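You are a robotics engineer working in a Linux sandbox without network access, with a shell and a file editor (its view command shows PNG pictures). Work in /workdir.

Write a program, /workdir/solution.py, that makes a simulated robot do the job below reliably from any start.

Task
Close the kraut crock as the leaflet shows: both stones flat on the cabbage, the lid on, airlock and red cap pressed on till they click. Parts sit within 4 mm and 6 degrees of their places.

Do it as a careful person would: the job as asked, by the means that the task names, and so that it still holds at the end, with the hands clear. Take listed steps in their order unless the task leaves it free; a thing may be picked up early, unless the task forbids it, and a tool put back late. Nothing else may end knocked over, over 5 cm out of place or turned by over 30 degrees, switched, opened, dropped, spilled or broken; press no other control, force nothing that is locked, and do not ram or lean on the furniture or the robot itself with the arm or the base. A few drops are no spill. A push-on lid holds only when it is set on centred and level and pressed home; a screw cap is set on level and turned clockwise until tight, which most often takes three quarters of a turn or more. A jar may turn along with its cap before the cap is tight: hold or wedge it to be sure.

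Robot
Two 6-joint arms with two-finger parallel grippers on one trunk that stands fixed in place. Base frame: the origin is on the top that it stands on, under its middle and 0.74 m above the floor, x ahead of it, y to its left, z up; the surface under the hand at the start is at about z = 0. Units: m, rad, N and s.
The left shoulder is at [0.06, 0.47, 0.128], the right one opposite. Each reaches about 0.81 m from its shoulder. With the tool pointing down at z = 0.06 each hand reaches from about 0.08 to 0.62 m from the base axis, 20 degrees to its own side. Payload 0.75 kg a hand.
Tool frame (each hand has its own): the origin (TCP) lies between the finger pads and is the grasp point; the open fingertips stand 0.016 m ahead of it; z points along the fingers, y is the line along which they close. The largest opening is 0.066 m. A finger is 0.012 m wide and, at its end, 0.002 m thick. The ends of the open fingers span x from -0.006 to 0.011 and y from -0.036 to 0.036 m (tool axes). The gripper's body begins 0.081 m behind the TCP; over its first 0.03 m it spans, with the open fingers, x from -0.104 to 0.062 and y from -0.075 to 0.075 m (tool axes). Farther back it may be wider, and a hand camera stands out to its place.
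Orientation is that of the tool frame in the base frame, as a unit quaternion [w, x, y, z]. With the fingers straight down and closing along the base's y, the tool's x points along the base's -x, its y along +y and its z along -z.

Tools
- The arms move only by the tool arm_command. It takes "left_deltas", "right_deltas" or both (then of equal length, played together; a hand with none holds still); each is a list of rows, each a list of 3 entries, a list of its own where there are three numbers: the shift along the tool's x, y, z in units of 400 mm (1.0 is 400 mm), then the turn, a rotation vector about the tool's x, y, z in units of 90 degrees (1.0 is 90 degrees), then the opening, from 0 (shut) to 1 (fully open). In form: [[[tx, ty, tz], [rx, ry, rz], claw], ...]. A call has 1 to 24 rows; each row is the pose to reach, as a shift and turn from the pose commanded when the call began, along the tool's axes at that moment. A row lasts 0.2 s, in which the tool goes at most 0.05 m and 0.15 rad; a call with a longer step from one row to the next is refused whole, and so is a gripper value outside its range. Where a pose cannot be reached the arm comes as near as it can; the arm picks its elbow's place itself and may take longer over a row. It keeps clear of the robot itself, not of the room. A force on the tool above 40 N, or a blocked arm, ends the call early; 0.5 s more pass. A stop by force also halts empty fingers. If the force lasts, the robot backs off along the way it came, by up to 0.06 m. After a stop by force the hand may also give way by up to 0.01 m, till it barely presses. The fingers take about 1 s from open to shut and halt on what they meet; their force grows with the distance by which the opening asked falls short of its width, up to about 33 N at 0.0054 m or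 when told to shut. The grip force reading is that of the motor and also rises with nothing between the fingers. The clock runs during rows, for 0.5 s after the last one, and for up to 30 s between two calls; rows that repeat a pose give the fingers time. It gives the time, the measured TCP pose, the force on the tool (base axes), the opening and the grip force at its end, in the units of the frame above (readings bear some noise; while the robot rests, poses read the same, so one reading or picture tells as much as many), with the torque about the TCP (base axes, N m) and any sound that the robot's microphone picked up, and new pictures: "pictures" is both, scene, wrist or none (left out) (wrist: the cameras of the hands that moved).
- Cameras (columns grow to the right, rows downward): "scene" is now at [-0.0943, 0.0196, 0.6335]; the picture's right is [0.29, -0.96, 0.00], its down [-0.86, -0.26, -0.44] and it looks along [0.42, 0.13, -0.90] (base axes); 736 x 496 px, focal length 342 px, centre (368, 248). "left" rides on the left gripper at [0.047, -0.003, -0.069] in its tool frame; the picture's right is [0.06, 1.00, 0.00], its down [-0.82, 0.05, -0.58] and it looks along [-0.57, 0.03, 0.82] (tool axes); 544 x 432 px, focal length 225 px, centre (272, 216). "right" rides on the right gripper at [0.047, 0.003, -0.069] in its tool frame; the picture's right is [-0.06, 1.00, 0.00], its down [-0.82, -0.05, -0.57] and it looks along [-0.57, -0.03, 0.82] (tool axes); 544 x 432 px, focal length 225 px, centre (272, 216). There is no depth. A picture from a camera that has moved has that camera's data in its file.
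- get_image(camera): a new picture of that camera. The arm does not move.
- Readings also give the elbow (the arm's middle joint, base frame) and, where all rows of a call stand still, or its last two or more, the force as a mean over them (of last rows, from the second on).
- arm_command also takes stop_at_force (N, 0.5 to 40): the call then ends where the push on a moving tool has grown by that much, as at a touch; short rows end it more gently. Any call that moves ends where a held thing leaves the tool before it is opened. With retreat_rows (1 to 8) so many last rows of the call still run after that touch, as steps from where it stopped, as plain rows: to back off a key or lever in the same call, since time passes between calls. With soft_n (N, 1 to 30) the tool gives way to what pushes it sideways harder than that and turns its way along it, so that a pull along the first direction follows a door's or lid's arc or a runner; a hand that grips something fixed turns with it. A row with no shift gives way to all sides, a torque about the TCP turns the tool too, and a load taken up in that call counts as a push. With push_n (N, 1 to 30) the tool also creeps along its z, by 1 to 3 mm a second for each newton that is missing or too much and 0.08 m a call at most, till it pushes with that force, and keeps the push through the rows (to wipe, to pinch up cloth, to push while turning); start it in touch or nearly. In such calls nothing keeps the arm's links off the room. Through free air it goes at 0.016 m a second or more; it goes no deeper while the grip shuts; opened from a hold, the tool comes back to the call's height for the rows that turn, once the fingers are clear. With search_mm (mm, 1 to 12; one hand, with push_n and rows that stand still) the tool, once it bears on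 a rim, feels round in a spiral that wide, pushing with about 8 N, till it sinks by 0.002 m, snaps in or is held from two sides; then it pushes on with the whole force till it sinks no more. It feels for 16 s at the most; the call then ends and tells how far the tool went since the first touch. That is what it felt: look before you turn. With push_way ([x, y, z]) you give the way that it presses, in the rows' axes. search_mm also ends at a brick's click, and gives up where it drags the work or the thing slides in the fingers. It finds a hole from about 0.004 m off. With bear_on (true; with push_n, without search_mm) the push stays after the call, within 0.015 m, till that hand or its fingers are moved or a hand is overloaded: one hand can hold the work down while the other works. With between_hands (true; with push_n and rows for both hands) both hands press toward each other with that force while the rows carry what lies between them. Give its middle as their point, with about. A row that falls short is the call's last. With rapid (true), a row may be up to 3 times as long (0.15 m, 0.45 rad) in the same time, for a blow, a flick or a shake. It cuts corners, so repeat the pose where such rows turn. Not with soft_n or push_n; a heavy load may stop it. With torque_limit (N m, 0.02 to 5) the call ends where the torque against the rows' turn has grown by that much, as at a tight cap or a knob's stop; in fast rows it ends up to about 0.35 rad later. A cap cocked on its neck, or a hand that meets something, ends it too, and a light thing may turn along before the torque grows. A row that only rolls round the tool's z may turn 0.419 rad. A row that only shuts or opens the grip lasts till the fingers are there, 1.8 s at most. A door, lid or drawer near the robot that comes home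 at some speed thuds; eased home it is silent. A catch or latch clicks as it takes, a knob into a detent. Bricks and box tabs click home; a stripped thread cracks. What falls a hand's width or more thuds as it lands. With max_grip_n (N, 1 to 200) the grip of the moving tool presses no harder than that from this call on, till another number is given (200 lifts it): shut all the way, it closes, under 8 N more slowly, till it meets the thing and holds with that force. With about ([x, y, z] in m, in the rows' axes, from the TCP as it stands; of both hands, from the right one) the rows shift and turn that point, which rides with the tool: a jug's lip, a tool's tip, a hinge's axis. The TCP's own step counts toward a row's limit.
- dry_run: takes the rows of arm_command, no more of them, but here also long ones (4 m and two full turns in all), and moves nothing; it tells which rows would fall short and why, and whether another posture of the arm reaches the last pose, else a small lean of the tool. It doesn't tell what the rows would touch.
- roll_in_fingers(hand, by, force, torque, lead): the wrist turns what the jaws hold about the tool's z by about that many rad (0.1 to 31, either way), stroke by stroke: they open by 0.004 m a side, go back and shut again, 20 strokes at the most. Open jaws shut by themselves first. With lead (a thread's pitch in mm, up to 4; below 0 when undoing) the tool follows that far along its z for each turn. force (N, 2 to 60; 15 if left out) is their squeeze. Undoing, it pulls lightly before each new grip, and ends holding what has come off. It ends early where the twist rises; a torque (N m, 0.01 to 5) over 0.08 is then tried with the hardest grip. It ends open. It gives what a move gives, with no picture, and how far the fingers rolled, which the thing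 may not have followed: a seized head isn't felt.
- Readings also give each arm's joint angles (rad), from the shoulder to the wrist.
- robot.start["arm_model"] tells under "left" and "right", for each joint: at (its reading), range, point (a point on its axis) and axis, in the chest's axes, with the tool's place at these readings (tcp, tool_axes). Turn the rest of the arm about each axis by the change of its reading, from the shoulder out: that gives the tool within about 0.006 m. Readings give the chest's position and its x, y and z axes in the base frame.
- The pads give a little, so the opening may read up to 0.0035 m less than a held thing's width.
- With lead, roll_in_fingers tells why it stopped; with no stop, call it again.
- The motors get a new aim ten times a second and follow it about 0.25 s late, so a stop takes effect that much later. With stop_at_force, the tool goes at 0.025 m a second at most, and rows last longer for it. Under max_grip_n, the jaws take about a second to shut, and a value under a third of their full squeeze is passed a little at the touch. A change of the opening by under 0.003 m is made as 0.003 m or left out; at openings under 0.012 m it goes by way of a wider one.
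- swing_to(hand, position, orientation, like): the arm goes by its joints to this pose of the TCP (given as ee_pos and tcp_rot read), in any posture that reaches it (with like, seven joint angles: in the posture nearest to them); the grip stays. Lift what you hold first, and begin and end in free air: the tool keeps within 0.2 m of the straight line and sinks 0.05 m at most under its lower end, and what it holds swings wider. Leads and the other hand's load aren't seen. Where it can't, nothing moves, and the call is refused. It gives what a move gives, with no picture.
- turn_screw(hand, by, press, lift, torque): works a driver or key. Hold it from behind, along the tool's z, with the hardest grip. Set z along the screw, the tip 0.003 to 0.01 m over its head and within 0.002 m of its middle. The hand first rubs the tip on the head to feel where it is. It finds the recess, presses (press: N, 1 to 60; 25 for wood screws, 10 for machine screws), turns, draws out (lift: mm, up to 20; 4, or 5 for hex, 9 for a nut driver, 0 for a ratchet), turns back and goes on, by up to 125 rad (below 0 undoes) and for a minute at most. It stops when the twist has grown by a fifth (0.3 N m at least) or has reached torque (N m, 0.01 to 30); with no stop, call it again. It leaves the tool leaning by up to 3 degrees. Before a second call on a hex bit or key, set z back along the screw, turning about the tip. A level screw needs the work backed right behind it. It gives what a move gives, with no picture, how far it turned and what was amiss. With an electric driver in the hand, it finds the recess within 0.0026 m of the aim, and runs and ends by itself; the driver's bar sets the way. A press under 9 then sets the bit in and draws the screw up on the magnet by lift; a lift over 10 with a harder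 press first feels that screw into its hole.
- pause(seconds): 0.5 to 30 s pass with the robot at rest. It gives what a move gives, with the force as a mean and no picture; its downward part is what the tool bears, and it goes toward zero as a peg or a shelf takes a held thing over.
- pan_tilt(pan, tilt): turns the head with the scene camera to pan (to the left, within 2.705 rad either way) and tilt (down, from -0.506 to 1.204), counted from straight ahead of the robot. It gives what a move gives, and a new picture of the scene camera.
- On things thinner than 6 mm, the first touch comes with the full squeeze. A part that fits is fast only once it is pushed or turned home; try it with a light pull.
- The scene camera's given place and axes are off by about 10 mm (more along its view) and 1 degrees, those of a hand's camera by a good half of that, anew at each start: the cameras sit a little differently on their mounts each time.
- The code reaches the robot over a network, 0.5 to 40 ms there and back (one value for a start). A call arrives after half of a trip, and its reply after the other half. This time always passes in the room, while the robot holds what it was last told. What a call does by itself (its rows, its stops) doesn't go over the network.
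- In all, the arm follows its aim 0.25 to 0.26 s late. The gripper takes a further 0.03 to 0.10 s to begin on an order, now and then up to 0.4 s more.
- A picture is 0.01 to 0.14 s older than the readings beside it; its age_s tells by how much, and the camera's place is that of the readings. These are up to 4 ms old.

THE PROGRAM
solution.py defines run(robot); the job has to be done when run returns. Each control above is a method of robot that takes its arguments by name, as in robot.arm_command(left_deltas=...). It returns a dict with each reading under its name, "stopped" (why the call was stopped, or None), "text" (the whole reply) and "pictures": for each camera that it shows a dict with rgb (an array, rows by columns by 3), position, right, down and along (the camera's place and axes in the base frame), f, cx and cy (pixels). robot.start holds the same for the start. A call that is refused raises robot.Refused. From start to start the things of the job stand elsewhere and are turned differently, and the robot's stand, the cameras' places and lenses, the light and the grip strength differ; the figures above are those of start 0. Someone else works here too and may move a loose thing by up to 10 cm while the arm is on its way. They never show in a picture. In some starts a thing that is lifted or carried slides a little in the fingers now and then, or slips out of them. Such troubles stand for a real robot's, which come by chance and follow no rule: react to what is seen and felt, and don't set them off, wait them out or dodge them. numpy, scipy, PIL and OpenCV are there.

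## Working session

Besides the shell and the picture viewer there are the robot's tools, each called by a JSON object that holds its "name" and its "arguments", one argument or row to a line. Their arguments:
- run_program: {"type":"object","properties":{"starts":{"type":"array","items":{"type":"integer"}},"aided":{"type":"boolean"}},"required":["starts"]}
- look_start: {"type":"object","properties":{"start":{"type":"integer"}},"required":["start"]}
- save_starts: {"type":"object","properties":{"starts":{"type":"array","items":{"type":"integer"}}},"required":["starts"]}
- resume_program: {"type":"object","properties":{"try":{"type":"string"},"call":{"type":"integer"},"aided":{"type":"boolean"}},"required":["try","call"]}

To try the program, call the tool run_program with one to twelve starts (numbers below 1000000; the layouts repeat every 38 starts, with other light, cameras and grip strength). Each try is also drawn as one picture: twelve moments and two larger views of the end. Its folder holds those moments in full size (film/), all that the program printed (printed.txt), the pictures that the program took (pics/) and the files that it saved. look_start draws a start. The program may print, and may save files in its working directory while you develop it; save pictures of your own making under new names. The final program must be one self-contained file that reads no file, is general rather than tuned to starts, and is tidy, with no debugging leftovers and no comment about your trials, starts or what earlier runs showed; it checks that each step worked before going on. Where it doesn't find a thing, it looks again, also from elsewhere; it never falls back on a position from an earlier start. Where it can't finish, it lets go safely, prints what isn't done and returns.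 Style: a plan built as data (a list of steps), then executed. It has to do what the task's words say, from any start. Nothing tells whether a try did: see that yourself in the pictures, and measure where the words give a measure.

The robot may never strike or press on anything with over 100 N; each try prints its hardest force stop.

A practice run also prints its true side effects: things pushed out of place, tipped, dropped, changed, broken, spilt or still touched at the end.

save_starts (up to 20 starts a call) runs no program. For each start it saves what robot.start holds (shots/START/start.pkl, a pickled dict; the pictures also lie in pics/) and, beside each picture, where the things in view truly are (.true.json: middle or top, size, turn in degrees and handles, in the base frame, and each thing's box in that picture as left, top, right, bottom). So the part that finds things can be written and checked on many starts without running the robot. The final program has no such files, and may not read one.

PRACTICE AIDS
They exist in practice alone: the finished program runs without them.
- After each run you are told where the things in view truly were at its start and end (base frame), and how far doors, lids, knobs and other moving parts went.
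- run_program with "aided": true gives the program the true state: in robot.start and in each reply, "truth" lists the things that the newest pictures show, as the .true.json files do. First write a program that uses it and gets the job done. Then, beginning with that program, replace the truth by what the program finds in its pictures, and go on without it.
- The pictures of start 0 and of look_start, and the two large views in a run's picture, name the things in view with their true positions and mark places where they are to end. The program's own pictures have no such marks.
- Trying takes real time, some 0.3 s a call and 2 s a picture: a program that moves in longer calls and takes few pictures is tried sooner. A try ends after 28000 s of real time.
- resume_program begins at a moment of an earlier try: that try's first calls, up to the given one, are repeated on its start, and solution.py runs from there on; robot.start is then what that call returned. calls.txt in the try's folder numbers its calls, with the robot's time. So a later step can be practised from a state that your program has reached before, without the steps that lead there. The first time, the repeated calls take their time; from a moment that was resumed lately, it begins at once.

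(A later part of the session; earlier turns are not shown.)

```bash
cd /workdir/dev; cat src/a_base.py src/b_shapes.py src/c_fit.py
```

```text
import contextlib
import itertools
from typing import NamedTuple

import cv2
import numpy as np
from scipy.spatial.transform import Rotation

EX, EY, EZ = np.eye(3)
DOWN = np.diag([-1.0, 1.0, -1.0])  # the axes of a tool that points straight down
DEG = np.pi / 180
MM = 0.001


# ---------------------------------------------------------------- the plan

class Step(NamedTuple):
    part: str
    onto: str  # None for the table
    height: float  # of the seat, above the underside of what the part goes onto
    way: tuple  # where the part halts for a look: (y, z) from its seat, and how closely, in millimetres
    landmarks: tuple = ()  # what shows the hand's camera where the seat is; without any the scene camera helps
    facing: str = None  # the part whose flat edge it has to face
    clicks: bool = False


STONE_WAY = ((-6, 85, None), (-6, 60, 2.5), (-1, 21, 1.5), (0, 5, 1.5))
LID_WAY = ((0, 40, None), (0, 14, 1.5))
AIRLOCK_WAY = ((45, 38, None), (0, 26, 1.2), (0, 17, 1.5), (0, 10, None))
CAP_WAY = ((0, 40, None), (0, 15, 1.2), (0, 7, None))
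TABLE_WAY = ((0, 35, None), (0, 7, 3))

PLAN = [
    Step('stone 1', 'crock', 72 * MM, STONE_WAY, landmarks=('crock',), facing='stone 2'),
    Step('stone 2', 'crock', 72 * MM, STONE_WAY, landmarks=('crock', 'stone 1'), facing='stone 1'),
    Step('lid', 'crock', 117 * MM, LID_WAY),
    Step('airlock', 'lid', 19.2 * MM, AIRLOCK_WAY, landmarks=('lid',), clicks=True),
    Step('cap', 'airlock', 66 * MM, CAP_WAY, landmarks=('lid', 'airlock'), clicks=True),
]


# ---------------------------------------------------------------- geometry

def rot(vector):
    return cv2.Rodrigues(np.asarray(vector, float).reshape(3, 1))[0]


def rotvec(matrix):
    return Rotation.from_matrix(matrix).as_rotvec()


def spin(axis, angles):
    """Rotations about x, y or z (axis 0, 1 or 2), one for each angle."""
    first, second = (axis + 1) % 3, (axis + 2) % 3
    out = np.zeros(np.shape(angles) + (3, 3))
    out[..., axis, axis] = 1
    out[..., first, first] = out[..., second, second] = np.cos(angles)
    out[..., second, first], out[..., first, second] = np.sin(angles), -np.sin(angles)
    return out


def pose(rotation=None, place=(0, 0, 0)):
    """A 4 x 4 frame, or a stack of them."""
    rotation = np.eye(3) if rotation is None else rotation
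    out = np.zeros(np.broadcast_shapes(np.shape(rotation)[:-2], np.shape(place)[:-1]) + (4, 4))
    out[..., :3, :3], out[..., :3, 3], out[..., 3, 3] = rotation, place, 1
    return out


def inv(frame):
    return np.linalg.inv(frame)


def apply(frame, points):
    place = frame[:3, 3] if frame.ndim == 2 else frame[..., None, :3, 3]
    return np.asarray(points) @ np.swapaxes(frame[..., :3, :3], -1, -2) + place


def nudged(frame, twist):
    """The frame shifted by twist[:3] and turned about its own origin by twist[3:] (outer axes)."""
    return pose(rot(twist[3:]) @ frame[:3, :3], frame[:3, 3] + twist[:3])


def shifted(frame, offset):
    return pose(frame[..., :3, :3], frame[..., :3, 3] + offset)


def backed(frame, distance):
    """The frame drawn back along its own z."""
    return frame @ pose(None, -EZ * distance)


def twist_between(start, end):
    return np.r_[end[:3, 3] - start[:3, 3], rotvec(end[:3, :3] @ start[:3, :3].T)]


def norm(vector):
    return float(np.linalg.norm(vector))


def unit(vectors):
    return vectors / (np.linalg.norm(vectors, axis=-1, keepdims=True) + 1e-12)


def heading(angle):
    return np.array([np.cos(angle), np.sin(angle), 0.0])


def bearing(vector):
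    return float(np.arctan2(vector[1], vector[0]))


def wrapped(angle):
    return (angle + np.pi) % (2 * np.pi) - np.pi


def tilt_of(frame):
    return float(np.arccos(np.clip(frame[2, 2], -1, 1)))


# ---------------------------------------------------------------- shapes of the parts

def stroke(start, end, count):
    """Points and directions along a straight edge."""
    share = (np.arange(count)[:, None] + 0.5) / count
    return start + share * (end - start), np.tile(unit(end - start), (count, 1))


def circle(radius, middle, spacing):
    """Points and directions along a level ring."""
    count = int(np.clip(2 * np.pi * radius / spacing, 14, 110))
    frames = spin(2, np.arange(count) * 2 * np.pi / count)
    return frames[..., 0] * radius + middle, frames[..., 1]


def joined(pieces):
    return np.vstack([piece[0] for piece in pieces]), np.vstack([piece[1] for piece in pieces])


def box_distance(points, low, high):
    x, y, z = np.moveaxis(np.maximum(low - points, points - high), -1, 0)
    return np.maximum(np.maximum(x, y), z)


class Turned:
    """A body of revolution about z, from its (radius, height) profile in millimetres."""

    CELL, BORDER = 0.25 * MM, 400

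    def __init__(self, profile, rings=(), walls=()):
        self.profile, self.rings, self.walls = np.array(profile, float) * MM, rings, walls
        cells = self.profile / self.CELL + [0, self.BORDER]
        body = np.zeros(cells.max(0).astype(int)[::-1] + self.BORDER, np.uint8)
        cv2.fillPoly(body, [np.round(cells * 16).astype(np.int32)], 1, shift=4)
        outside, inside = (cv2.distanceTransform(side, cv2.DIST_L2, 5) for side in (1 - body, body))
        self.grid = (outside - inside) * self.CELL

    def distance(self, points):
        x, y, z = np.moveaxis(points / self.CELL, -1, 0)
        row, column = z + self.BORDER + 0.5, np.sqrt(x * x + y * y) + 0.5
        near_row, near_column = np.clip(row, 0, self.grid.shape[0] - 1), np.minimum(column, self.grid.shape[1] - 1)
        beyond = np.maximum(abs(row - near_row), column - near_column) * self.CELL
        return self.grid[near_row.astype(int), near_column.astype(int)] + beyond

    def edges(self, eye, spacing):
        pieces = [circle(radius, EZ * height, spacing) for radius, height in self.profile[self.rings]]
        for wall in self.walls:
            (r0, z0), (r1, z1) = self.profile[wall:wall + 2]
            cosine = (r0 + (r1 - r0) * (eye[2] - z0) / (z1 - z0)) / max(norm(eye[:2]), 1e-9)
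            for side in (1, -1) if abs(cosine) < 1 else ():
                out = heading(bearing(eye) + side * np.arccos(cosine))
                count = int(np.clip(abs(z1 - z0) / spacing, 2, 30))
                pieces.append(stroke(out * r0 + EZ * z0, out * r1 + EZ * z1, count))
        return joined(pieces)


class Stone:
    """A half disc with a handle; the origin is the middle of its circle, on its underside."""

    RADIUS, FLAT, THICK = 67.7 * MM, 2.2 * MM, 14 * MM
    HANDLE_LOW = np.array([-21.0, 23.6, 13.0]) * MM
    HANDLE_HIGH = np.array([21.0, 36.4, 30.6]) * MM

    def distance(self, points):
        x, y, z = np.moveaxis(points, -1, 0)
        disc = np.max([np.hypot(x, y) - self.RADIUS, self.FLAT - y, -z, z - self.THICK], axis=0)
        return np.minimum(disc, box_distance(points, self.HANDLE_LOW, self.HANDLE_HIGH))

    def edges(self, eye, spacing):
        first = np.arcsin(self.FLAT / self.RADIUS)
        corner = np.array([self.RADIUS * np.cos(first), self.FLAT, 0])
        angle = np.linspace(first + 0.04, np.pi - first - 0.04, int(np.clip(0.2 / spacing, 20, 70)))
        pieces = []
        for height in (0.9 * MM, self.THICK):
            ring = np.c_[np.cos(angle), np.sin(angle), 0 * angle]
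            pieces.append((ring * self.RADIUS + EZ * height, np.cross(EZ, ring)))
            pieces.append(stroke(corner + EZ * height, corner * [-1, 1, 1] + EZ * height, len(angle) * 2 // 3))
        (x0, y0, _), (x1, y1, top) = self.HANDLE_LOW, self.HANDLE_HIGH
        box = np.array([(x0, y0, top), (x1, y0, top), (x1, y1, top), (x0, y1, top)])
        for start, end in zip(box, np.roll(box, 1, 0)):
            pieces.append(stroke(start, end, int(np.clip(norm(end - start) / spacing, 2, 12))))
        return joined(pieces)


class Slab:
    """A box with the origin in the middle of its underside, and rings (x, y, radius) on its top."""

    def __init__(self, size, rings):
        self.size, self.rings = np.array(size) * MM, np.array(rings) * MM
        self.corners = self.size * [(-0.5, -0.5, 1), (0.5, -0.5, 1), (0.5, 0.5, 1), (-0.5, 0.5, 1)]

    def distance(self, points):
        return box_distance(points, self.corners[0] * [1, 1, 0], self.corners[2])

    def edges(self, eye, spacing):
        pieces = [circle(radius, (x, y, self.size[2]), spacing) for x, y, radius in self.rings]
        for start, end in zip(self.corners, np.roll(self.corners, 1, 0)):
            pieces.append(stroke(start, end, int(np.clip(norm(end - start) / spacing, 6, 30))))
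        return joined(pieces)


class Fingers:
    """The outline of both fingers at one opening, in the tool's frame."""

    TIP_NEAR, TIP_FAR = np.array([7.83, 0, 16]) * MM, np.array([-2.13, 0, 16]) * MM
    BACK_START, BACK_END = np.array([7.83, 1.59, 16]) * MM, np.array([14.02, 15.4, -15]) * MM
    PAD_END = np.array([-22.24, 5.56, -40]) * MM

    def __init__(self, opening):
        self.opening = opening

    def on(self, side, point):
        return (point + EY * self.opening / 2) * [1, side, 1]

    def distance(self, points):
        return np.ones(points.shape[:-1])

    def edges(self, eye, spacing):
        lines = ((self.BACK_START, self.BACK_END, 24), (self.TIP_NEAR, self.TIP_FAR, 8),
                 (self.TIP_FAR, self.PAD_END, 28))
        pieces = [stroke(self.on(side, a), self.on(side, b), count) for a, b, count in lines for side in (1, -1)]
        return joined([(points[1:-1], ways[1:-1]) for points, ways in pieces])

    def shadow(self, sight, tool):
        """The part of the picture that the fingers hide; tool is their frame as the camera has it."""
        mask = np.zeros(sight.rgb.shape[:2], np.uint8)
        knee = self.BACK_START + 1.6 * (self.BACK_END - self.BACK_START)
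        heel = self.TIP_FAR + 1.35 * (self.PAD_END - self.TIP_FAR)
        for side in (1, -1):
            corners = [knee + EY * 0.1, knee, self.BACK_START, self.TIP_NEAR, self.TIP_FAR, heel, heel + EY * 0.1]
            outline = sight.pixels(apply(tool, [self.on(side, corner) for corner in corners]))
            cv2.fillPoly(mask, [np.round(outline).astype(np.int32)], 1)
        return cv2.dilate(mask, np.ones((11, 11), np.uint8)) > 0


def hull(shape):
    """Points round the outside of a shape, down to its underside."""
    points = shape.edges(EZ, 0.03)[0]
    return np.vstack([points, points * [1, 1, 0]])


CROCK = Turned([(0, 0), (75, 0), (79, 5.6), (79, 122.8), (77.05, 125), (72.9, 125), (71.05, 122.8), (70.4, 72),
                (0, 72)],
               rings=[2, 3, 4, 5, 6, 7], walls=[2])
LID = Turned([(0, 0), (69, 0), (69, 8), (79, 8), (79, 11), (76.1, 15), (19.7, 21), (19.75, 35.9), (17.8, 37.8),
              (10.35, 37.8), (10.35, 39), (6.3, 39), (4.7, 37.5), (4.7, 20), (0, 20)],
             rings=[4, 5, 6, 7, 8, 10, 11, 12], walls=[6])
AIRLOCK = Turned([(0, 0), (3.45, 0), (4.47, 3.2), (4.47, 19.6), (10.8, 19.6), (16, 24.5), (16, 48.65), (16, 50.1),
                  (16, 76), (0, 76)], rings=[1, 4, 5, 6, 7, 8], walls=[1, 2, 4, 5, 7])
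CAP = Turned([(0, 0), (19.5, 0), (19.5, 13.2), (18.3, 14), (0, 14)], rings=[1, 2], walls=[1])
CAP_HOLLOW = Turned([(0, 0), (19.5, 0), (19.5, 14), (16.4, 14), (16.4, 4), (0, 4)], rings=[3, 4])  # upside down
STONE = Stone()
BLOCK = Slab((70, 60, 28), rings=[(0, 0, 5)])
LEAFLET = Slab((420, 300, 2), rings=[(126, -83.5, 52), (126, -83.5, 12.5)])

ARM_FOOT = Turned([(0, 0), (112, 0), (112, 12), (80, 12), (80, 90), (55, 160), (0, 160)], rings=[2, 4, 5])
# The robot refuses to take a hand into these zones round the feet of its arms and its mast.
ARM_FOOT_ZONE = Turned([(0, 0), (115, 0), (115, 67), (110, 78), (99, 83), (0, 83)])
MAST_FOOT_ZONE = Turned([(0, 0), (49, 0), (49, 46), (44, 57), (33, 62), (0, 62)])


# ---------------------------------------------------------------- fitting a shape to a picture

RAY_STEPS = np.r_[np.geomspace(0.6, 8, 10), np.arange(10, 260, 3.0)] * MM
WAYS = 8


def camera_frame(picture):
    left, _, right = np.linalg.svd(np.array([picture['right'], picture['down'], picture['along']]).T)
    return pose(left @ right, picture['position'])


def sample(image, pixels):
    pixels = pixels.astype(np.float32)
    return cv2.remap(image, pixels[..., 0], pixels[..., 1], cv2.INTER_LINEAR, borderMode=cv2.BORDER_REPLICATE)


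class Sight:
    """One picture with its lens, its edges and the part of it that is hidden."""

    def __init__(self, picture, hand=None, darks_only=False):
        self.rgb, self.hand, self.camera = np.asarray(picture['rgb']), hand, (hand or 'scene') + ' camera'
        self.focal, self.middle = picture['f'], np.array([picture['cx'], picture['cy']]) - 0.5
        self.told = camera_frame(picture)
        self.smooth = cv2.GaussianBlur(self.rgb.astype(np.float32), (0, 0), 0.7)
        red, green, blue = cv2.split(self.smooth)
        grey = (red + green + blue) / 3
        self.level = cv2.GaussianBlur(grey, (0, 0), 4) + 40
        self.tone = np.dstack([grey, 1.2 * (red - green), green - blue])
        if darks_only:
            self.tone = np.dstack([0.3 * np.clip(red, 45, 190), 0 * red, 0 * red])
        self.hidden = np.zeros(grey.shape, bool)
        self._ridges = {}

    def pixels(self, points):
        return self.middle + self.focal * points[..., :2] / np.maximum(points[..., 2:], 1e-3)

    def shows(self, pixels):
        rows, columns = self.hidden.shape
        inside = ((pixels > 3) & (pixels < [columns - 4, rows - 4])).all(-1)
        inside[inside] = ~self.hidden[pixels[inside][:, 1].astype(int), pixels[inside][:, 0].astype(int)]
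        return inside

    def silhouettes(self, clouds):
        """The part of the picture that lies within any of these clouds of points (camera frame)."""
        mask = np.zeros(self.hidden.shape, np.uint8)
        for points in clouds:
            corners = self.pixels(points[points[:, 2] > 0.02]).round().astype(np.int32)
            if len(corners):
                cv2.fillConvexPoly(mask, cv2.convexHull(corners), 1)
        return mask > 0

    def _thin_edges(self):
        gx, gy = (cv2.Sobel(self.tone, -1, *order, scale=1 / 8) for order in ((1, 0), (0, 1)))
        xx, yy, xy = (cv2.GaussianBlur(product.sum(2), (0, 0), 0.6) for product in (gx * gx, gy * gy, gx * gy))
        angle = 0.5 * np.arctan2(2 * xy, xx - yy)
        strength = np.sqrt(np.hypot(xx - yy, 2 * xy))
        grid = np.dstack(np.meshgrid(np.arange(angle.shape[1]), np.arange(angle.shape[0])))
        across = np.dstack([np.cos(angle), np.sin(angle)])
        crest = strength >= np.maximum(sample(strength, grid + across), sample(strength, grid - across))
        weight = crest * np.tanh(np.maximum(strength / self.level - 0.01, 0) / 0.05)
        return [(weight * np.maximum(np.cos(2 * (angle - way * np.pi / WAYS)), 0) ** 6).astype(np.float32)
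                for way in range(WAYS)]

    def on_edges(self, pixels, normals, blur):
        """How near an edge with this normal lies to each pixel, from 0 to 1."""
        if 0 not in self._ridges:
            self._ridges[0] = self._thin_edges()
        if blur not in self._ridges:
            maps = np.tanh(np.array([cv2.GaussianBlur(thin, (0, 0), blur) for thin in self._ridges[0]]) * 3 * blur)
            maps[:, self.hidden] = maps[:, [0, -1]] = maps[:, :, [0, -1]] = 0.25
            self._ridges[blur] = maps
        column, row = np.moveaxis(np.clip(pixels + 0.5, 0, np.array(self.hidden.shape[::-1]) - 1).astype(int), -1, 0)
        way = np.round(np.arctan2(normals[..., 1], normals[..., 0]) * WAYS / np.pi).astype(int) % WAYS
        return self._ridges[blur][way, row, column]

    def nearest_edges(self, pixels, normals, reach):
        """For each point, the offset along its normal to the edge there, and how clear that edge is."""
        steps = np.arange(-reach - 1, reach + 1.01, 0.5)
        line = pixels[:, None] + normals[:, None] * steps[None, :, None]
        along = (normals[:, ::-1] * [-1.5, 1.5])[:, None]
        tones = sum(sample(self.tone, line + side * along) for side in (-1, 0, 1)) / 3
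        slope = np.linalg.norm(tones[:, 2:] - tones[:, :-2], axis=2) / sample(self.level, pixels[:, None])
        peak = (slope[:, 1:-1] > slope[:, :-2]) & (slope[:, 1:-1] >= slope[:, 2:])
        merit = peak * np.tanh(slope[:, 1:-1] / 0.1) * np.exp(-(steps[2:-2] / reach) ** 2)
        best = merit.argmax(1)
        before, top, after = (slope[np.arange(len(best)), best + k] for k in range(3))
        offset = steps[best + 2] + 0.25 * np.clip((before - after) / (before - 2 * top + after - 1e-9), -1, 1)
        return offset, peak.any(1) * np.clip((top - 0.012) / 0.04, 0, 1)


def unscreened(points, screens):
    """Which points (camera frame) no screen hides; screens are (shape, frame) pairs."""
    length = np.linalg.norm(points, axis=1, keepdims=True)
    rays = points[:, None] * (1 - np.minimum(RAY_STEPS / length, 1))[..., None]
    clear = np.ones(len(points), bool)
    for shape, frame in screens:
        clear &= shape.distance(apply(inv(frame), rays)).min(1) > -0.3 * MM
    return clear


class Outline:
    """The edge points of a shape that a camera can see, and how a twist of the shape moves them."""

    def __init__(self, sight, shape, frame, screens, margin=0):
        points, ways = shape.edges(inv(frame)[:3, 3], 5 * max(frame[2, 3], 0.07) / sight.focal)
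        points, ways = apply(frame, points), ways @ frame[:3, :3].T
        pixels = sight.pixels(points)
        facing = unscreened(points, [(shape, frame)])
        keep = (abs(pixels - sight.middle) < sight.middle + margin).all(1) if margin else sight.shows(pixels)
        keep &= facing & (points[:, 2] > 0.02)
        keep[keep] = unscreened(points[keep], screens)
        self.points, self.pixels, self.share = points[keep], pixels[keep], keep.sum() / max(facing.sum(), 1)
        self.normals = unit(sight.pixels(self.points + 1e-4 * ways[keep]) - self.pixels)[:, ::-1] * [1, -1]
        self.levers = self.points - frame[:3, 3]
        depth = self.points[:, 2:]
        slant = -(self.normals * self.points[:, :2]).sum(1, keepdims=True) / depth
        push = np.hstack([self.normals, slant]) * sight.focal / depth
        self.jacobian = np.hstack([push, np.cross(self.levers, push)])

    def scores(self, sight, twists, blur):
        pick = slice(None, None, 1 + len(self.points) // 160)
        moves = np.concatenate([np.broadcast_to(np.eye(3)[:, None], (3, len(self.points[pick]), 3)),
                                np.cross(np.eye(3)[:, None], self.levers[pick])]).reshape(6, -1)
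        points = self.points[pick] + (twists @ moves).reshape(len(twists), -1, 3)
        return sight.on_edges(sight.pixels(points), self.normals[pick], blur).mean(1)


class Match(NamedTuple):
    frame: np.ndarray
    share: float = 0.0  # how much of the outline is in view
    quality: float = 0.0  # how much of that lies on edges
    information: np.ndarray = None  # what the edges tell about a twist of the frame
    pull: np.ndarray = None
    bias: np.ndarray = None  # the covariance of the error that blur and shading add


def root(covariance):
    values, vectors = np.linalg.eigh(covariance)
    return vectors * np.sqrt(np.maximum(values, 0))


def polish(sight, shape, frame, guess, stiffness, screens):
    for reach in (3, 2, 1.5, 1.5):
        outline = Outline(sight, shape, frame, screens)
        if len(outline.points) < 12:
            return Match(frame)
        offset, clarity = sight.nearest_edges(outline.pixels, outline.normals, reach)
        trust = 1 / (0.35 ** 2 * max(1, len(offset) / 40))
        step = np.zeros(6)
        for scale in (reach, reach / 1.5, reach / 2, reach / 2):
            weight = clarity * trust / (1 + ((offset - outline.jacobian @ step) / scale) ** 2) ** 2
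            information = outline.jacobian.T @ (outline.jacobian * weight[:, None])
            pull = outline.jacobian.T @ (weight * offset)
            step = np.linalg.solve(information + stiffness, pull + stiffness @ twist_between(frame, guess))
        frame = nudged(frame, step)
    quality = np.mean(np.sqrt(clarity) * np.exp(-((offset - outline.jacobian @ step) / 0.9) ** 2))
    pixel, size = frame[2, 3] / sight.focal, norm(outline.points.std(0))
    ray = np.r_[frame[:3, 3] * 0.25 * pixel / size, 0, 0, 0]
    bias = np.diag(np.repeat([0.1 * MM + 0.25 * pixel, 0.1 * DEG + 0.3 * pixel / size], 3) ** 2) + np.outer(ray, ray)
    return Match(frame, outline.share, quality, information, pull - information @ step, bias)


def fit(sight, shape, guess, spread, screens=()):
    """The frame of the shape (camera axes) near guess, whose twist has the covariance spread."""
    random = np.random.default_rng(0)
    spread = spread + np.diag([(0.1 * MM) ** 2] * 3 + [(0.05 * DEG) ** 2] * 3)
    stiffness = np.linalg.inv(spread)
    outline = Outline(sight, shape, guess, screens, margin=15)
    if len(outline.points) < 12:
        return Match(guess)
    motion = outline.jacobian.T @ outline.jacobian / len(outline.points)
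    play = np.sqrt(np.trace(motion @ spread))
    blurs = [blur for blur in (6, 4, 2.5, 1.5) if blur < play / 1.5] + [1]

    def merit(twists, blur):
        return outline.scores(sight, twists, blur) - 0.006 * ((twists @ stiffness) * twists).sum(1)

    twists = random.normal(size=(int(np.clip(400 * play, 400, 6000)), 6)) @ root(spread).T * 1.3
    twists = twists[np.argsort(-merit(twists, blurs[0]))]
    seeds = []
    while len(seeds) < 10 and len(twists):
        seeds.append(twists[0])
        apart = twists - twists[0]
        twists = twists[((apart @ motion) * apart).sum(1) > (1.2 * blurs[0]) ** 2]
    seeds = np.array(seeds)
    for blur in np.repeat(blurs, 3):
        steps = random.normal(size=(80, 6)) @ root(np.linalg.inv(2 * stiffness + 5 * motion / blur ** 2)).T
        trials = seeds[:, None] + steps * np.linspace(0, 1.5, 80)[:, None]
        merits = merit(trials.reshape(-1, 6), blur).reshape(len(seeds), -1)
        seeds = trials[np.arange(len(seeds)), merits.argmax(1)]
    matches = [polish(sight, shape, nudged(guess, seed), guess, stiffness, screens)
               for seed in seeds[np.argsort(-merits.max(1))[:3]]]

    def worth(match):
        twist = twist_between(guess, match.frame)
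        return match.quality - 0.004 * twist @ stiffness @ twist

    return max(matches, key=worth)
```

```bash
cd /workdir/dev; cat src/d_arm.py src/e_belief.py src/f_rig.py
```

```text
# ---------------------------------------------------------------- kinematics of an arm

UPPER_LINK, FORE_LINK, HAND_LINK = np.array([0.06, 0, 0.3]), 0.3, 0.1997
LINK_TO_TOOL = pose(spin(1, np.pi / 2), EX * HAND_LINK)
JOINT_AXES = (2, 1, 1, 0, 1, 0)
LINK_MOMENTS = np.array([(0, 0, 0), (0.84, 0, 4.22), (2.24, 0, 0), (0, 0, 0), (0, 0, 0), (0.44, 0, 0.05)])  # N m
GIVE = np.array([20, 4.4, 4.1, 21, 14, 35]) / 1000  # rad for each N m
SLACK = np.array([4.0, 4.1, 5.0, 1.3, 1.1, 4.4]) / 1000  # rad by which friction holds a joint back
SLACK_UNDER_LOAD = np.array([0.2, 0.36, 0.17, 0.15, 0.11, 0.2])

# Balls (x, y, z, radius) that cover the robot.
FINGER_BALLS = MM * np.array([(3, 0, 11, 5), (2, 1, -2, 9), (0, 4, -18, 13), (-2, 8, -40, 19), (-3, 11, -62, 20)])
PALM_BALLS = MM * np.array([(x, y, -98, 19) for x in (-18, 8) for y in (-58, -29, 0, 29, 58)]
                           + [(54, 0, -71, 13), (-80, 0, -120, 28), (-50, 0, -120, 28), (0, 0, -130, 35),
                              (0, 0, -165, 35), (0, 0, -200, 45)])
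FOREARM_BALLS = MM * np.array([(x, 0, 0, 42) for x in (250, 200, 150, 100, 50)] + [(0, 0, 0, 55)])
UPPER_ARM_BALLS = MM * np.array([(0, 0, z, 35) for z in (50, 100, 150, 200, 250)] + [(0, 0, 300, 50)])
BALL_RADII = np.vstack([FINGER_BALLS, FINGER_BALLS, PALM_BALLS, FOREARM_BALLS, UPPER_ARM_BALLS])[:, 3]
MAST_TOP, MAST_RADIUS, MAST_FOOT_RADIUS = np.array([-0.135, 0, 0.45]), 0.03, 0.05


class Arm:
    """Joint angles to frames and back; both take stacks."""

    def __init__(self, shoulder):
        self.shoulder = np.array(shoulder)
        self.foot = pose(None, self.shoulder * [1, 1, 0])
        self.side = np.sign(shoulder[1])
        self.senses = np.array([-self.side, 1, 1, -self.side, 1, -self.side])

    def links(self, joints):
        """The frame of each link in that of the link before it."""
        angles = joints * self.senses - [0, 0, np.pi / 2, 0, 0, 0]
        places = (self.shoulder, 0 * EX, UPPER_LINK, FORE_LINK * EX, 0 * EX, 0 * EX)
        return [pose(spin(axis, angles[..., k]), places[k]) for k, axis in enumerate(JOINT_AXES)]

    def frames(self, joints):
        """The frames of the six links and of the tool."""
        return list(itertools.accumulate(self.links(joints) + [LINK_TO_TOOL], np.matmul))

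    def tool(self, joints):
        return self.frames(joints)[-1]

    def jacobian(self, joints):
        *links, tool = self.frames(joints)
        axes = np.array([link[:3, axis] for link, axis in zip(links, JOINT_AXES)]) * self.senses[:, None]
        return np.vstack([np.cross(axes, [tool[:3, 3] - link[:3, 3] for link in links]).T, axes.T])

    def solve(self, tool):
        """Joint angles with the wrist bent the usual way; NaN where the tool is out of reach."""
        x, y, z = np.moveaxis(tool[..., :3, 3] - HAND_LINK * tool[..., :3, 2] - self.shoulder, -1, 0)
        upper, crank = norm(UPPER_LINK), np.arctan2(UPPER_LINK[0], UPPER_LINK[2])
        cosine = (x * x + y * y + z * z - upper ** 2 - FORE_LINK ** 2) / (2 * upper * FORE_LINK)
        bend = np.arccos(np.clip(cosine, -1, 1))
        lean = np.arctan2(np.hypot(x, y), z) - np.arctan2(FORE_LINK * np.sin(bend), upper + FORE_LINK * np.cos(bend))
        forearm = spin(2, np.arctan2(y, x)) @ spin(1, lean + bend - np.pi / 2)
        wrist = np.swapaxes(forearm, -1, -2) @ tool[..., :3, :3] @ LINK_TO_TOOL[:3, :3].T
        angles = [np.arctan2(y, x), lean - crank, bend + crank, np.arctan2(wrist[..., 1, 0], -wrist[..., 2, 0]),
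                  np.arccos(np.clip(wrist[..., 0, 0], -1, 1)), np.arctan2(wrist[..., 0, 1], wrist[..., 0, 2])]
        return np.where(abs(cosine)[..., None] < 1, np.stack(angles, -1) * self.senses, np.nan)

    def correction(self, joints, twist, damping):
        """The small change of the joint angles that gives the tool this twist."""
        weights = np.array([1, 1, 1, 0.1, 0.1, 0.1])
        jacobian = self.jacobian(joints) * weights[:, None]
        return np.linalg.solve(jacobian.T @ jacobian + damping ** 2 * np.eye(6), jacobian.T @ (twist * weights))

    def aim(self, joints, trend, load):
        """What to tell the soft, sticky joints so that they come to these angles, moving by trend.

        load is the downward force on the tool; below zero the tool presses down on something.
        """
        links, jacobian = self.frames(joints), self.jacobian(joints)
        moments = np.cumsum([link[:3, :3] @ moment for link, moment in zip(links, LINK_MOMENTS)][::-1], axis=0)[::-1]
        sag = GIVE * ((np.cross(EZ, moments) * jacobian[3:].T).sum(1) - load * jacobian[2])
        return joints - sag + np.tanh(trend / 0.003) * (SLACK + SLACK_UNDER_LOAD * abs(sag))

    def burden(self, joints, load):
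        """The torque that the shoulder needs to hold up the arm and its load."""
        *links, tool = self.frames(joints)
        moment = sum(link[..., :3, :3] @ moment for link, moment in zip(links, LINK_MOMENTS))
        return ((moment + load * (tool[..., :3, 3] - self.shoulder)) * links[0][..., :3, 0]).sum(-1)

    def balls(self, joints, opening):
        """The middles of the balls that stand for the hand and the arm; BALL_RADII holds their radii."""
        frames = self.frames(joints)
        finger = FINGER_BALLS[:, :3] + EY * opening / 2
        groups = ((6, finger), (6, finger * [1, -1, 1]), (6, PALM_BALLS), (2, FOREARM_BALLS), (1, UPPER_ARM_BALLS))
        return np.concatenate([apply(frames[link], balls[:, :3]) for link, balls in groups], axis=-2)

# ---------------------------------------------------------------- what is known of where things are

def both_ways(rotation):
    return np.kron(np.eye(2), rotation)


def sigmas(shift, turn):
    """Standard deviations of a twist, from millimetres and degrees (one number or three for each)."""
    return np.r_[np.broadcast_to(shift, 3) * MM, np.broadcast_to(turn, 3) * DEG]


class Belief:
    """A Kalman filter over a tree of frames: links, cameras and parts. The root, None, is the table.

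    Each frame lies in its parent at told @ fix. told comes from readings, fix is learnt from pictures.
    """

    def __init__(self):
        self.parent, self.told, self.fix, self.slot = {}, {}, {}, {}
        self.covariance = np.zeros((0, 0))

    def put(self, name, parent, told, spread=np.zeros(6)):
        """Enter a frame anew, with the standard deviations spread in its own axes."""
        if name not in self.slot:
            self.slot[name] = slice(len(self.covariance), len(self.covariance) + 6)
            self.covariance = np.pad(self.covariance, (0, 6))
        self.parent[name], self.told[name], self.fix[name] = parent, told, np.eye(4)
        self.fade(name, 0, spread)

    def line(self, name):
        return [] if name is None else self.line(self.parent[name]) + [name]

    def where(self, name, viewer=None):
        frame = np.eye(4) if viewer is None else inv(self.where(viewer))
        for link in self.line(name):
            frame = frame @ self.told[link] @ self.fix[link]
        return frame

    def _jacobian(self, name, viewer):
        """How the twist of name against viewer, in the viewer's axes, depends on the errors of all frames."""
        origin, jacobian = self.where(name)[:3, 3], np.zeros((6, len(self.covariance)))
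        for sign, end in ((1, name), (-1, viewer)):
            frame = np.eye(4)
            for link in self.line(end):
                frame = frame @ self.told[link] @ self.fix[link]
                block = both_ways(frame[:3, :3])
                block[:3, 3:] = np.cross(frame[:3, :3].T, origin - frame[:3, 3]).T
                jacobian[:, self.slot[link]] += sign * block
        return both_ways(self.where(viewer)[:3, :3].T) @ jacobian

    def spread(self, name, viewer=None):
        jacobian = self._jacobian(name, viewer)
        return jacobian @ self.covariance @ jacobian.T

    def loosen(self, name, spread):
        """Allow for a move of name in its parent, with these standard deviations in the table's axes."""
        turn = both_ways(self.where(name)[:3, :3].T) * spread
        self.covariance[self.slot[name], self.slot[name]] += turn @ turn.T

    def fade(self, name, keep, spread):
        """Keep only a share of what was learnt about a frame whose error wanders within spread."""
        slot = self.slot[name]
        self.fix[name] = nudged(np.eye(4), keep * twist_between(np.eye(4), self.fix[name]))
        self.covariance[slot] *= keep
        self.covariance[:, slot] *= keep
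        self.covariance[slot, slot] += (1 - keep ** 2) * np.diag(spread ** 2)

    def attach(self, name, parent):
        """From now on name moves with parent."""
        local, change = self.where(name, parent), np.eye(len(self.covariance))
        change[self.slot[name]] = both_ways(local[:3, :3].T) @ self._jacobian(name, parent)
        self.covariance = change @ self.covariance @ change.T
        self.parent[name], self.told[name], self.fix[name] = parent, local, np.eye(4)

    def surprise(self, name, viewer, match):
        """The squared distance, in standard deviations, of a match from what was expected."""
        twist = twist_between(self.where(name, viewer), match.frame)
        spread = self.spread(name, viewer) + match.bias
        return twist @ np.linalg.solve(np.eye(6) + match.information @ spread, match.information @ twist)

    def learn(self, name, viewer, match):
        soften = inv(np.eye(6) + match.information @ match.bias)
        information, pull, total = soften @ match.information, soften @ match.pull, 0 * self.covariance[0]
        for _ in range(2):
            jacobian = self._jacobian(name, viewer)
            shared = self.covariance @ jacobian.T
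            gain = shared @ inv(np.eye(6) + information @ jacobian @ shared)
            miss = twist_between(self.where(name, viewer), match.frame) + jacobian @ total
            step = gain @ (information @ miss + pull) - total
            total += step
            for link, slot in self.slot.items():
                self.fix[link] = self.fix[link] @ nudged(np.eye(4), step[slot])
        self.covariance -= gain @ information @ shared.T
        self.covariance = (self.covariance + self.covariance.T) / 2


# ---------------------------------------------------------------- the robot: hands and cameras

FULL_OPENING = 0.066
JOINT_ERRORS = (1.5, 0.5, 0.5, 3, 2, 3)
WANDER = sigmas(1.0, 0.3)
SCENE_CAMERA_ERROR = sigmas((8, 8, 14), 1)
HEAD_TILT = 1.0


class Trouble(Exception):
    """A step did not go as planned."""


class Blocked(Trouble):
    """There is no free way for a hand."""


class Hand:
    """One arm with its gripper: joints is what it reads, aim what it was last told."""

    def __init__(self, rig, name, start):
        self.rig, self.belief, self.name, self.camera = rig, rig.belief, name, name + ' camera'
        self.arm = Arm(np.add(start['arm_model'][name]['point'][1], start['chest position']))
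        self.joints = np.delete(start[name + '_joint angles'], 2)
        self.load, self.opening, self.asked = 0.0, FULL_OPENING, FULL_OPENING
        self.aim = self.arm.aim(self.joints, 0, self.load)
        self.home = self.arm.solve(self.arm.foot @ pose(DOWN, (0.22, 0, 0.28)))
        self.shunned = []  # postures in which something went wrong
        self.links = [f'{name} link {k}' for k in range(6)]
        for link, parent, axis, error in zip(self.links, [None] + self.links, JOINT_AXES, JOINT_ERRORS):
            shift, skew = (0.4, 0.1) if parent else (2, 0.3)
            self.belief.put(link, parent, np.eye(4), sigmas(shift, skew + np.eye(3)[axis] * error))
        self.belief.put(name, self.links[-1], LINK_TO_TOOL, WANDER)
        self.read(start)
        mount = inv(self.tool) @ camera_frame(start['pictures'][name])
        self.belief.put(self.camera, name, mount, sigmas(5, 0.45))

    @property
    def tool(self):
        return self.belief.where(self.name)

    @property
    def posture(self):
        """The joint angles with what was learnt about their errors."""
        errors = [rotvec(self.belief.fix[link][:3, :3])[axis] for link, axis in zip(self.links, JOINT_AXES)]
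        return self.joints + errors * self.arm.senses

    @property
    def at_home(self):
        return abs(self.home - self.posture).max() < 0.2

    def read(self, reply):
        turn = Rotation.from_quat(np.roll(reply[self.name + '_tcp_rot'], -1)).as_matrix()
        joints = np.delete(reply[self.name + '_joint angles'], 2)
        miss = twist_between(self.arm.tool(joints), pose(turn, reply[self.name + '_ee_pos']))
        joints = joints + self.arm.correction(joints, miss, 0.01)
        self.belief.fade(self.name, np.exp(-norm(joints - self.joints)), WANDER)
        self.belief.told.update(zip(self.links, self.arm.links(joints)))
        self.joints, self.opening = joints, reply[self.name + '_opening']

    def joints_for(self, tool, joints):
        """The readings, near joints, at which the tool truly stands as given."""
        for _ in range(12):
            frames = [link @ self.belief.fix[name] for name, link in zip(self.links, self.arm.links(joints))]
            reached = np.linalg.multi_dot(frames + [LINK_TO_TOOL, self.belief.fix[self.name]])
            joints = joints + self.arm.correction(joints, twist_between(reached, tool), 0.02)
        return joints

    def play(self, aims, **options):
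        """Send these joint angles, one set for each row, and return the reply."""
        start = inv(self.arm.tool(self.aim))
        rows = [[(step[:3, 3] / 0.4).tolist(), (rotvec(step[:3, :3]) * 2 / np.pi).tolist(), self.asked / FULL_OPENING]
                for step in start @ self.arm.tool(np.array(aims))]
        reply = self.rig.call('arm_command', **{self.name + '_deltas': rows}, **options)
        self.aim = self.joints if reply['stopped'] else aims[-1]
        if 'out of reach' in reply['text']:
            self.rest()
        return reply

    def _paced(self, corners, speed):
        """Joint angles along the corners, a row apart, easing in and out."""
        dense = np.vstack([np.linspace(a, b, 40) for a, b in zip(corners, corners[1:])])
        tools = self.arm.tool(dense)
        shifts = np.linalg.norm(np.diff(tools[:, :3, 3], axis=0), axis=1)
        turns = np.linalg.norm(np.diff(tools[:, :3, :3], axis=0), axis=(1, 2)) / np.sqrt(2)
        swings = abs(np.diff(dense, axis=0)).max(1)
        clock = np.r_[0, np.cumsum(np.max([shifts / (0.2 * speed), turns / 0.115, swings / 0.15], axis=0) + 1e-9)]
        count = int(np.ceil(clock[-1] + min(2, clock[-1])))
        strides = np.minimum(np.minimum(np.arange(1, count + 1), np.arange(count, 0, -1)), 3)
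        times = np.cumsum(strides) / strides.sum() * clock[-1]
        return np.array([np.interp(times, clock, column) for column in dense.T]).T

    def follow(self, corners, speed=0.15, **options):
        """Move through free air by way of these joint angles."""
        path = self._paced([self.joints, *corners], speed)
        trends = np.diff([self.joints, *path], axis=0) * len(path)
        aims = [self.arm.aim(joints, trend, self.load) for joints, trend in zip(path, trends)]
        for part in np.array_split(aims + aims[-1:], 1 + len(aims) // 24):
            reply = self.play(part, **options)
            if reply['stopped']:
                raise Trouble(f'the {self.name} hand was stopped: {reply["stopped"]}')
        if abs(path[-1] - self.joints).max() > 0.08:
            raise Trouble(f'the {self.name} arm fell short')
        self.aim = self.aim - 0.4 * np.clip(path[-1] - self.joints, -0.02, 0.02)

    def move(self, tool, speed=0.08, **options):
        """Move the tool along a short straight line."""
        start, corners = self.tool, [self.joints]
        for share in (0.25, 0.5, 0.75, 1):
            corners.append(self.joints_for(nudged(start, share * twist_between(start, tool)), corners[-1]))
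        self.follow(corners[1:], speed, **options)

    def press(self, tool, force):
        """Press down with this force, keeping over the given frame."""
        joints = self.joints_for(shifted(tool, EZ * (self.tool - tool)[2, 3]), self.joints)
        trend = self.arm.correction(joints, np.r_[-0.02 * EZ * (force > 0), 0, 0, 0], 0.01)
        aim = self.arm.aim(joints, trend, -force)
        return not self.play([*np.linspace(self.aim, aim, 5)[1:], aim, aim, aim])['stopped']

    def rest(self):
        """Tell the arm to stay just where it is."""
        tool = self.arm.tool(self.arm.aim(self.joints, 0, self.load))
        self.aim = self.arm.aim(self.joints, 0, self.load)
        self.rig.call('swing_to', hand=self.name, position=tool[:3, 3].tolist(),
                      orientation=np.roll(Rotation.from_matrix(tool[:3, :3]).as_quat(), 1).tolist(),
                      like=np.insert(self.aim, 2, 0).tolist())

    def grip(self, opening, **options):
        self.asked = float(np.clip(opening, 0, FULL_OPENING))
        self.play([self.arm.aim(self.joints, 0, self.load)] * 8, **options)


class Rig:
    """The robot, and what is believed about it and the things around it."""

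    def __init__(self, robot):
        self.robot, self.belief, self.reply = robot, Belief(), robot.start
        self.hands = [Hand(self, name, robot.start) for name in ('left', 'right')]
        self.belief.put('scene camera', None, np.eye(4), SCENE_CAMERA_ERROR)
        self.pan, self.clicked = None, False

    def call(self, control, **arguments):
        try:
            self.reply = getattr(self.robot, control)(**arguments)
        except self.robot.Refused as refusal:
            raise Trouble(f'{control} was refused: {refusal}') from refusal
        for hand in self.hands:
            hand.read(self.reply)
        self.clicked |= any(line.startswith('heard') and ('snap' in line or 'click' in line)
                            for line in self.reply['text'].splitlines())
        return self.reply

    def picture(self, camera):
        return self.robot.get_image(camera=camera)['pictures'][camera]

    def calibrate(self, hand):
        """Learn from the outline of the fingers how the hand's camera sits."""
        sight = Sight(self.picture(hand.name), hand.name, darks_only=True)
        pair = hand.name, hand.camera
        match = fit(sight, Fingers(hand.opening), self.belief.where(*pair), self.belief.spread(*pair))
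        if match.quality > 0.55:
            self.belief.learn(*pair, match)
        return match.quality > 0.55

    def hand_sight(self, hand):
        sight = Sight(self.picture(hand.name), hand.name)
        sight.hidden = Fingers(hand.opening).shadow(sight, self.belief.where(hand.name, hand.camera))
        return sight

    def scene_sight(self, pan=0.0):
        if pan == self.pan:
            sight = Sight(self.picture('scene'))
        else:
            sight = Sight(self.call('pan_tilt', pan=pan, tilt=HEAD_TILT)['pictures']['scene'])
            self.belief.fade('scene camera', 0.98, SCENE_CAMERA_ERROR)
            self.pan = pan
        self.belief.told[sight.camera] = sight.told
        view = self.belief.where(None, sight.camera)
        balls = [ball for hand in self.hands for ball in zip(hand.arm.balls(hand.posture, hand.opening), BALL_RADII)]
        balls += [(share * MAST_TOP, MAST_RADIUS if share else MAST_FOOT_RADIUS) for share in np.linspace(0, 1, 16)]
        rings = [circle(radius, apply(view, middle), radius)[0] for middle, radius in balls]
        feet = [apply(view @ hand.arm.foot, hull(ARM_FOOT)) for hand in self.hands]
        sight.hidden = sight.silhouettes(rings + feet)
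        return sight
```

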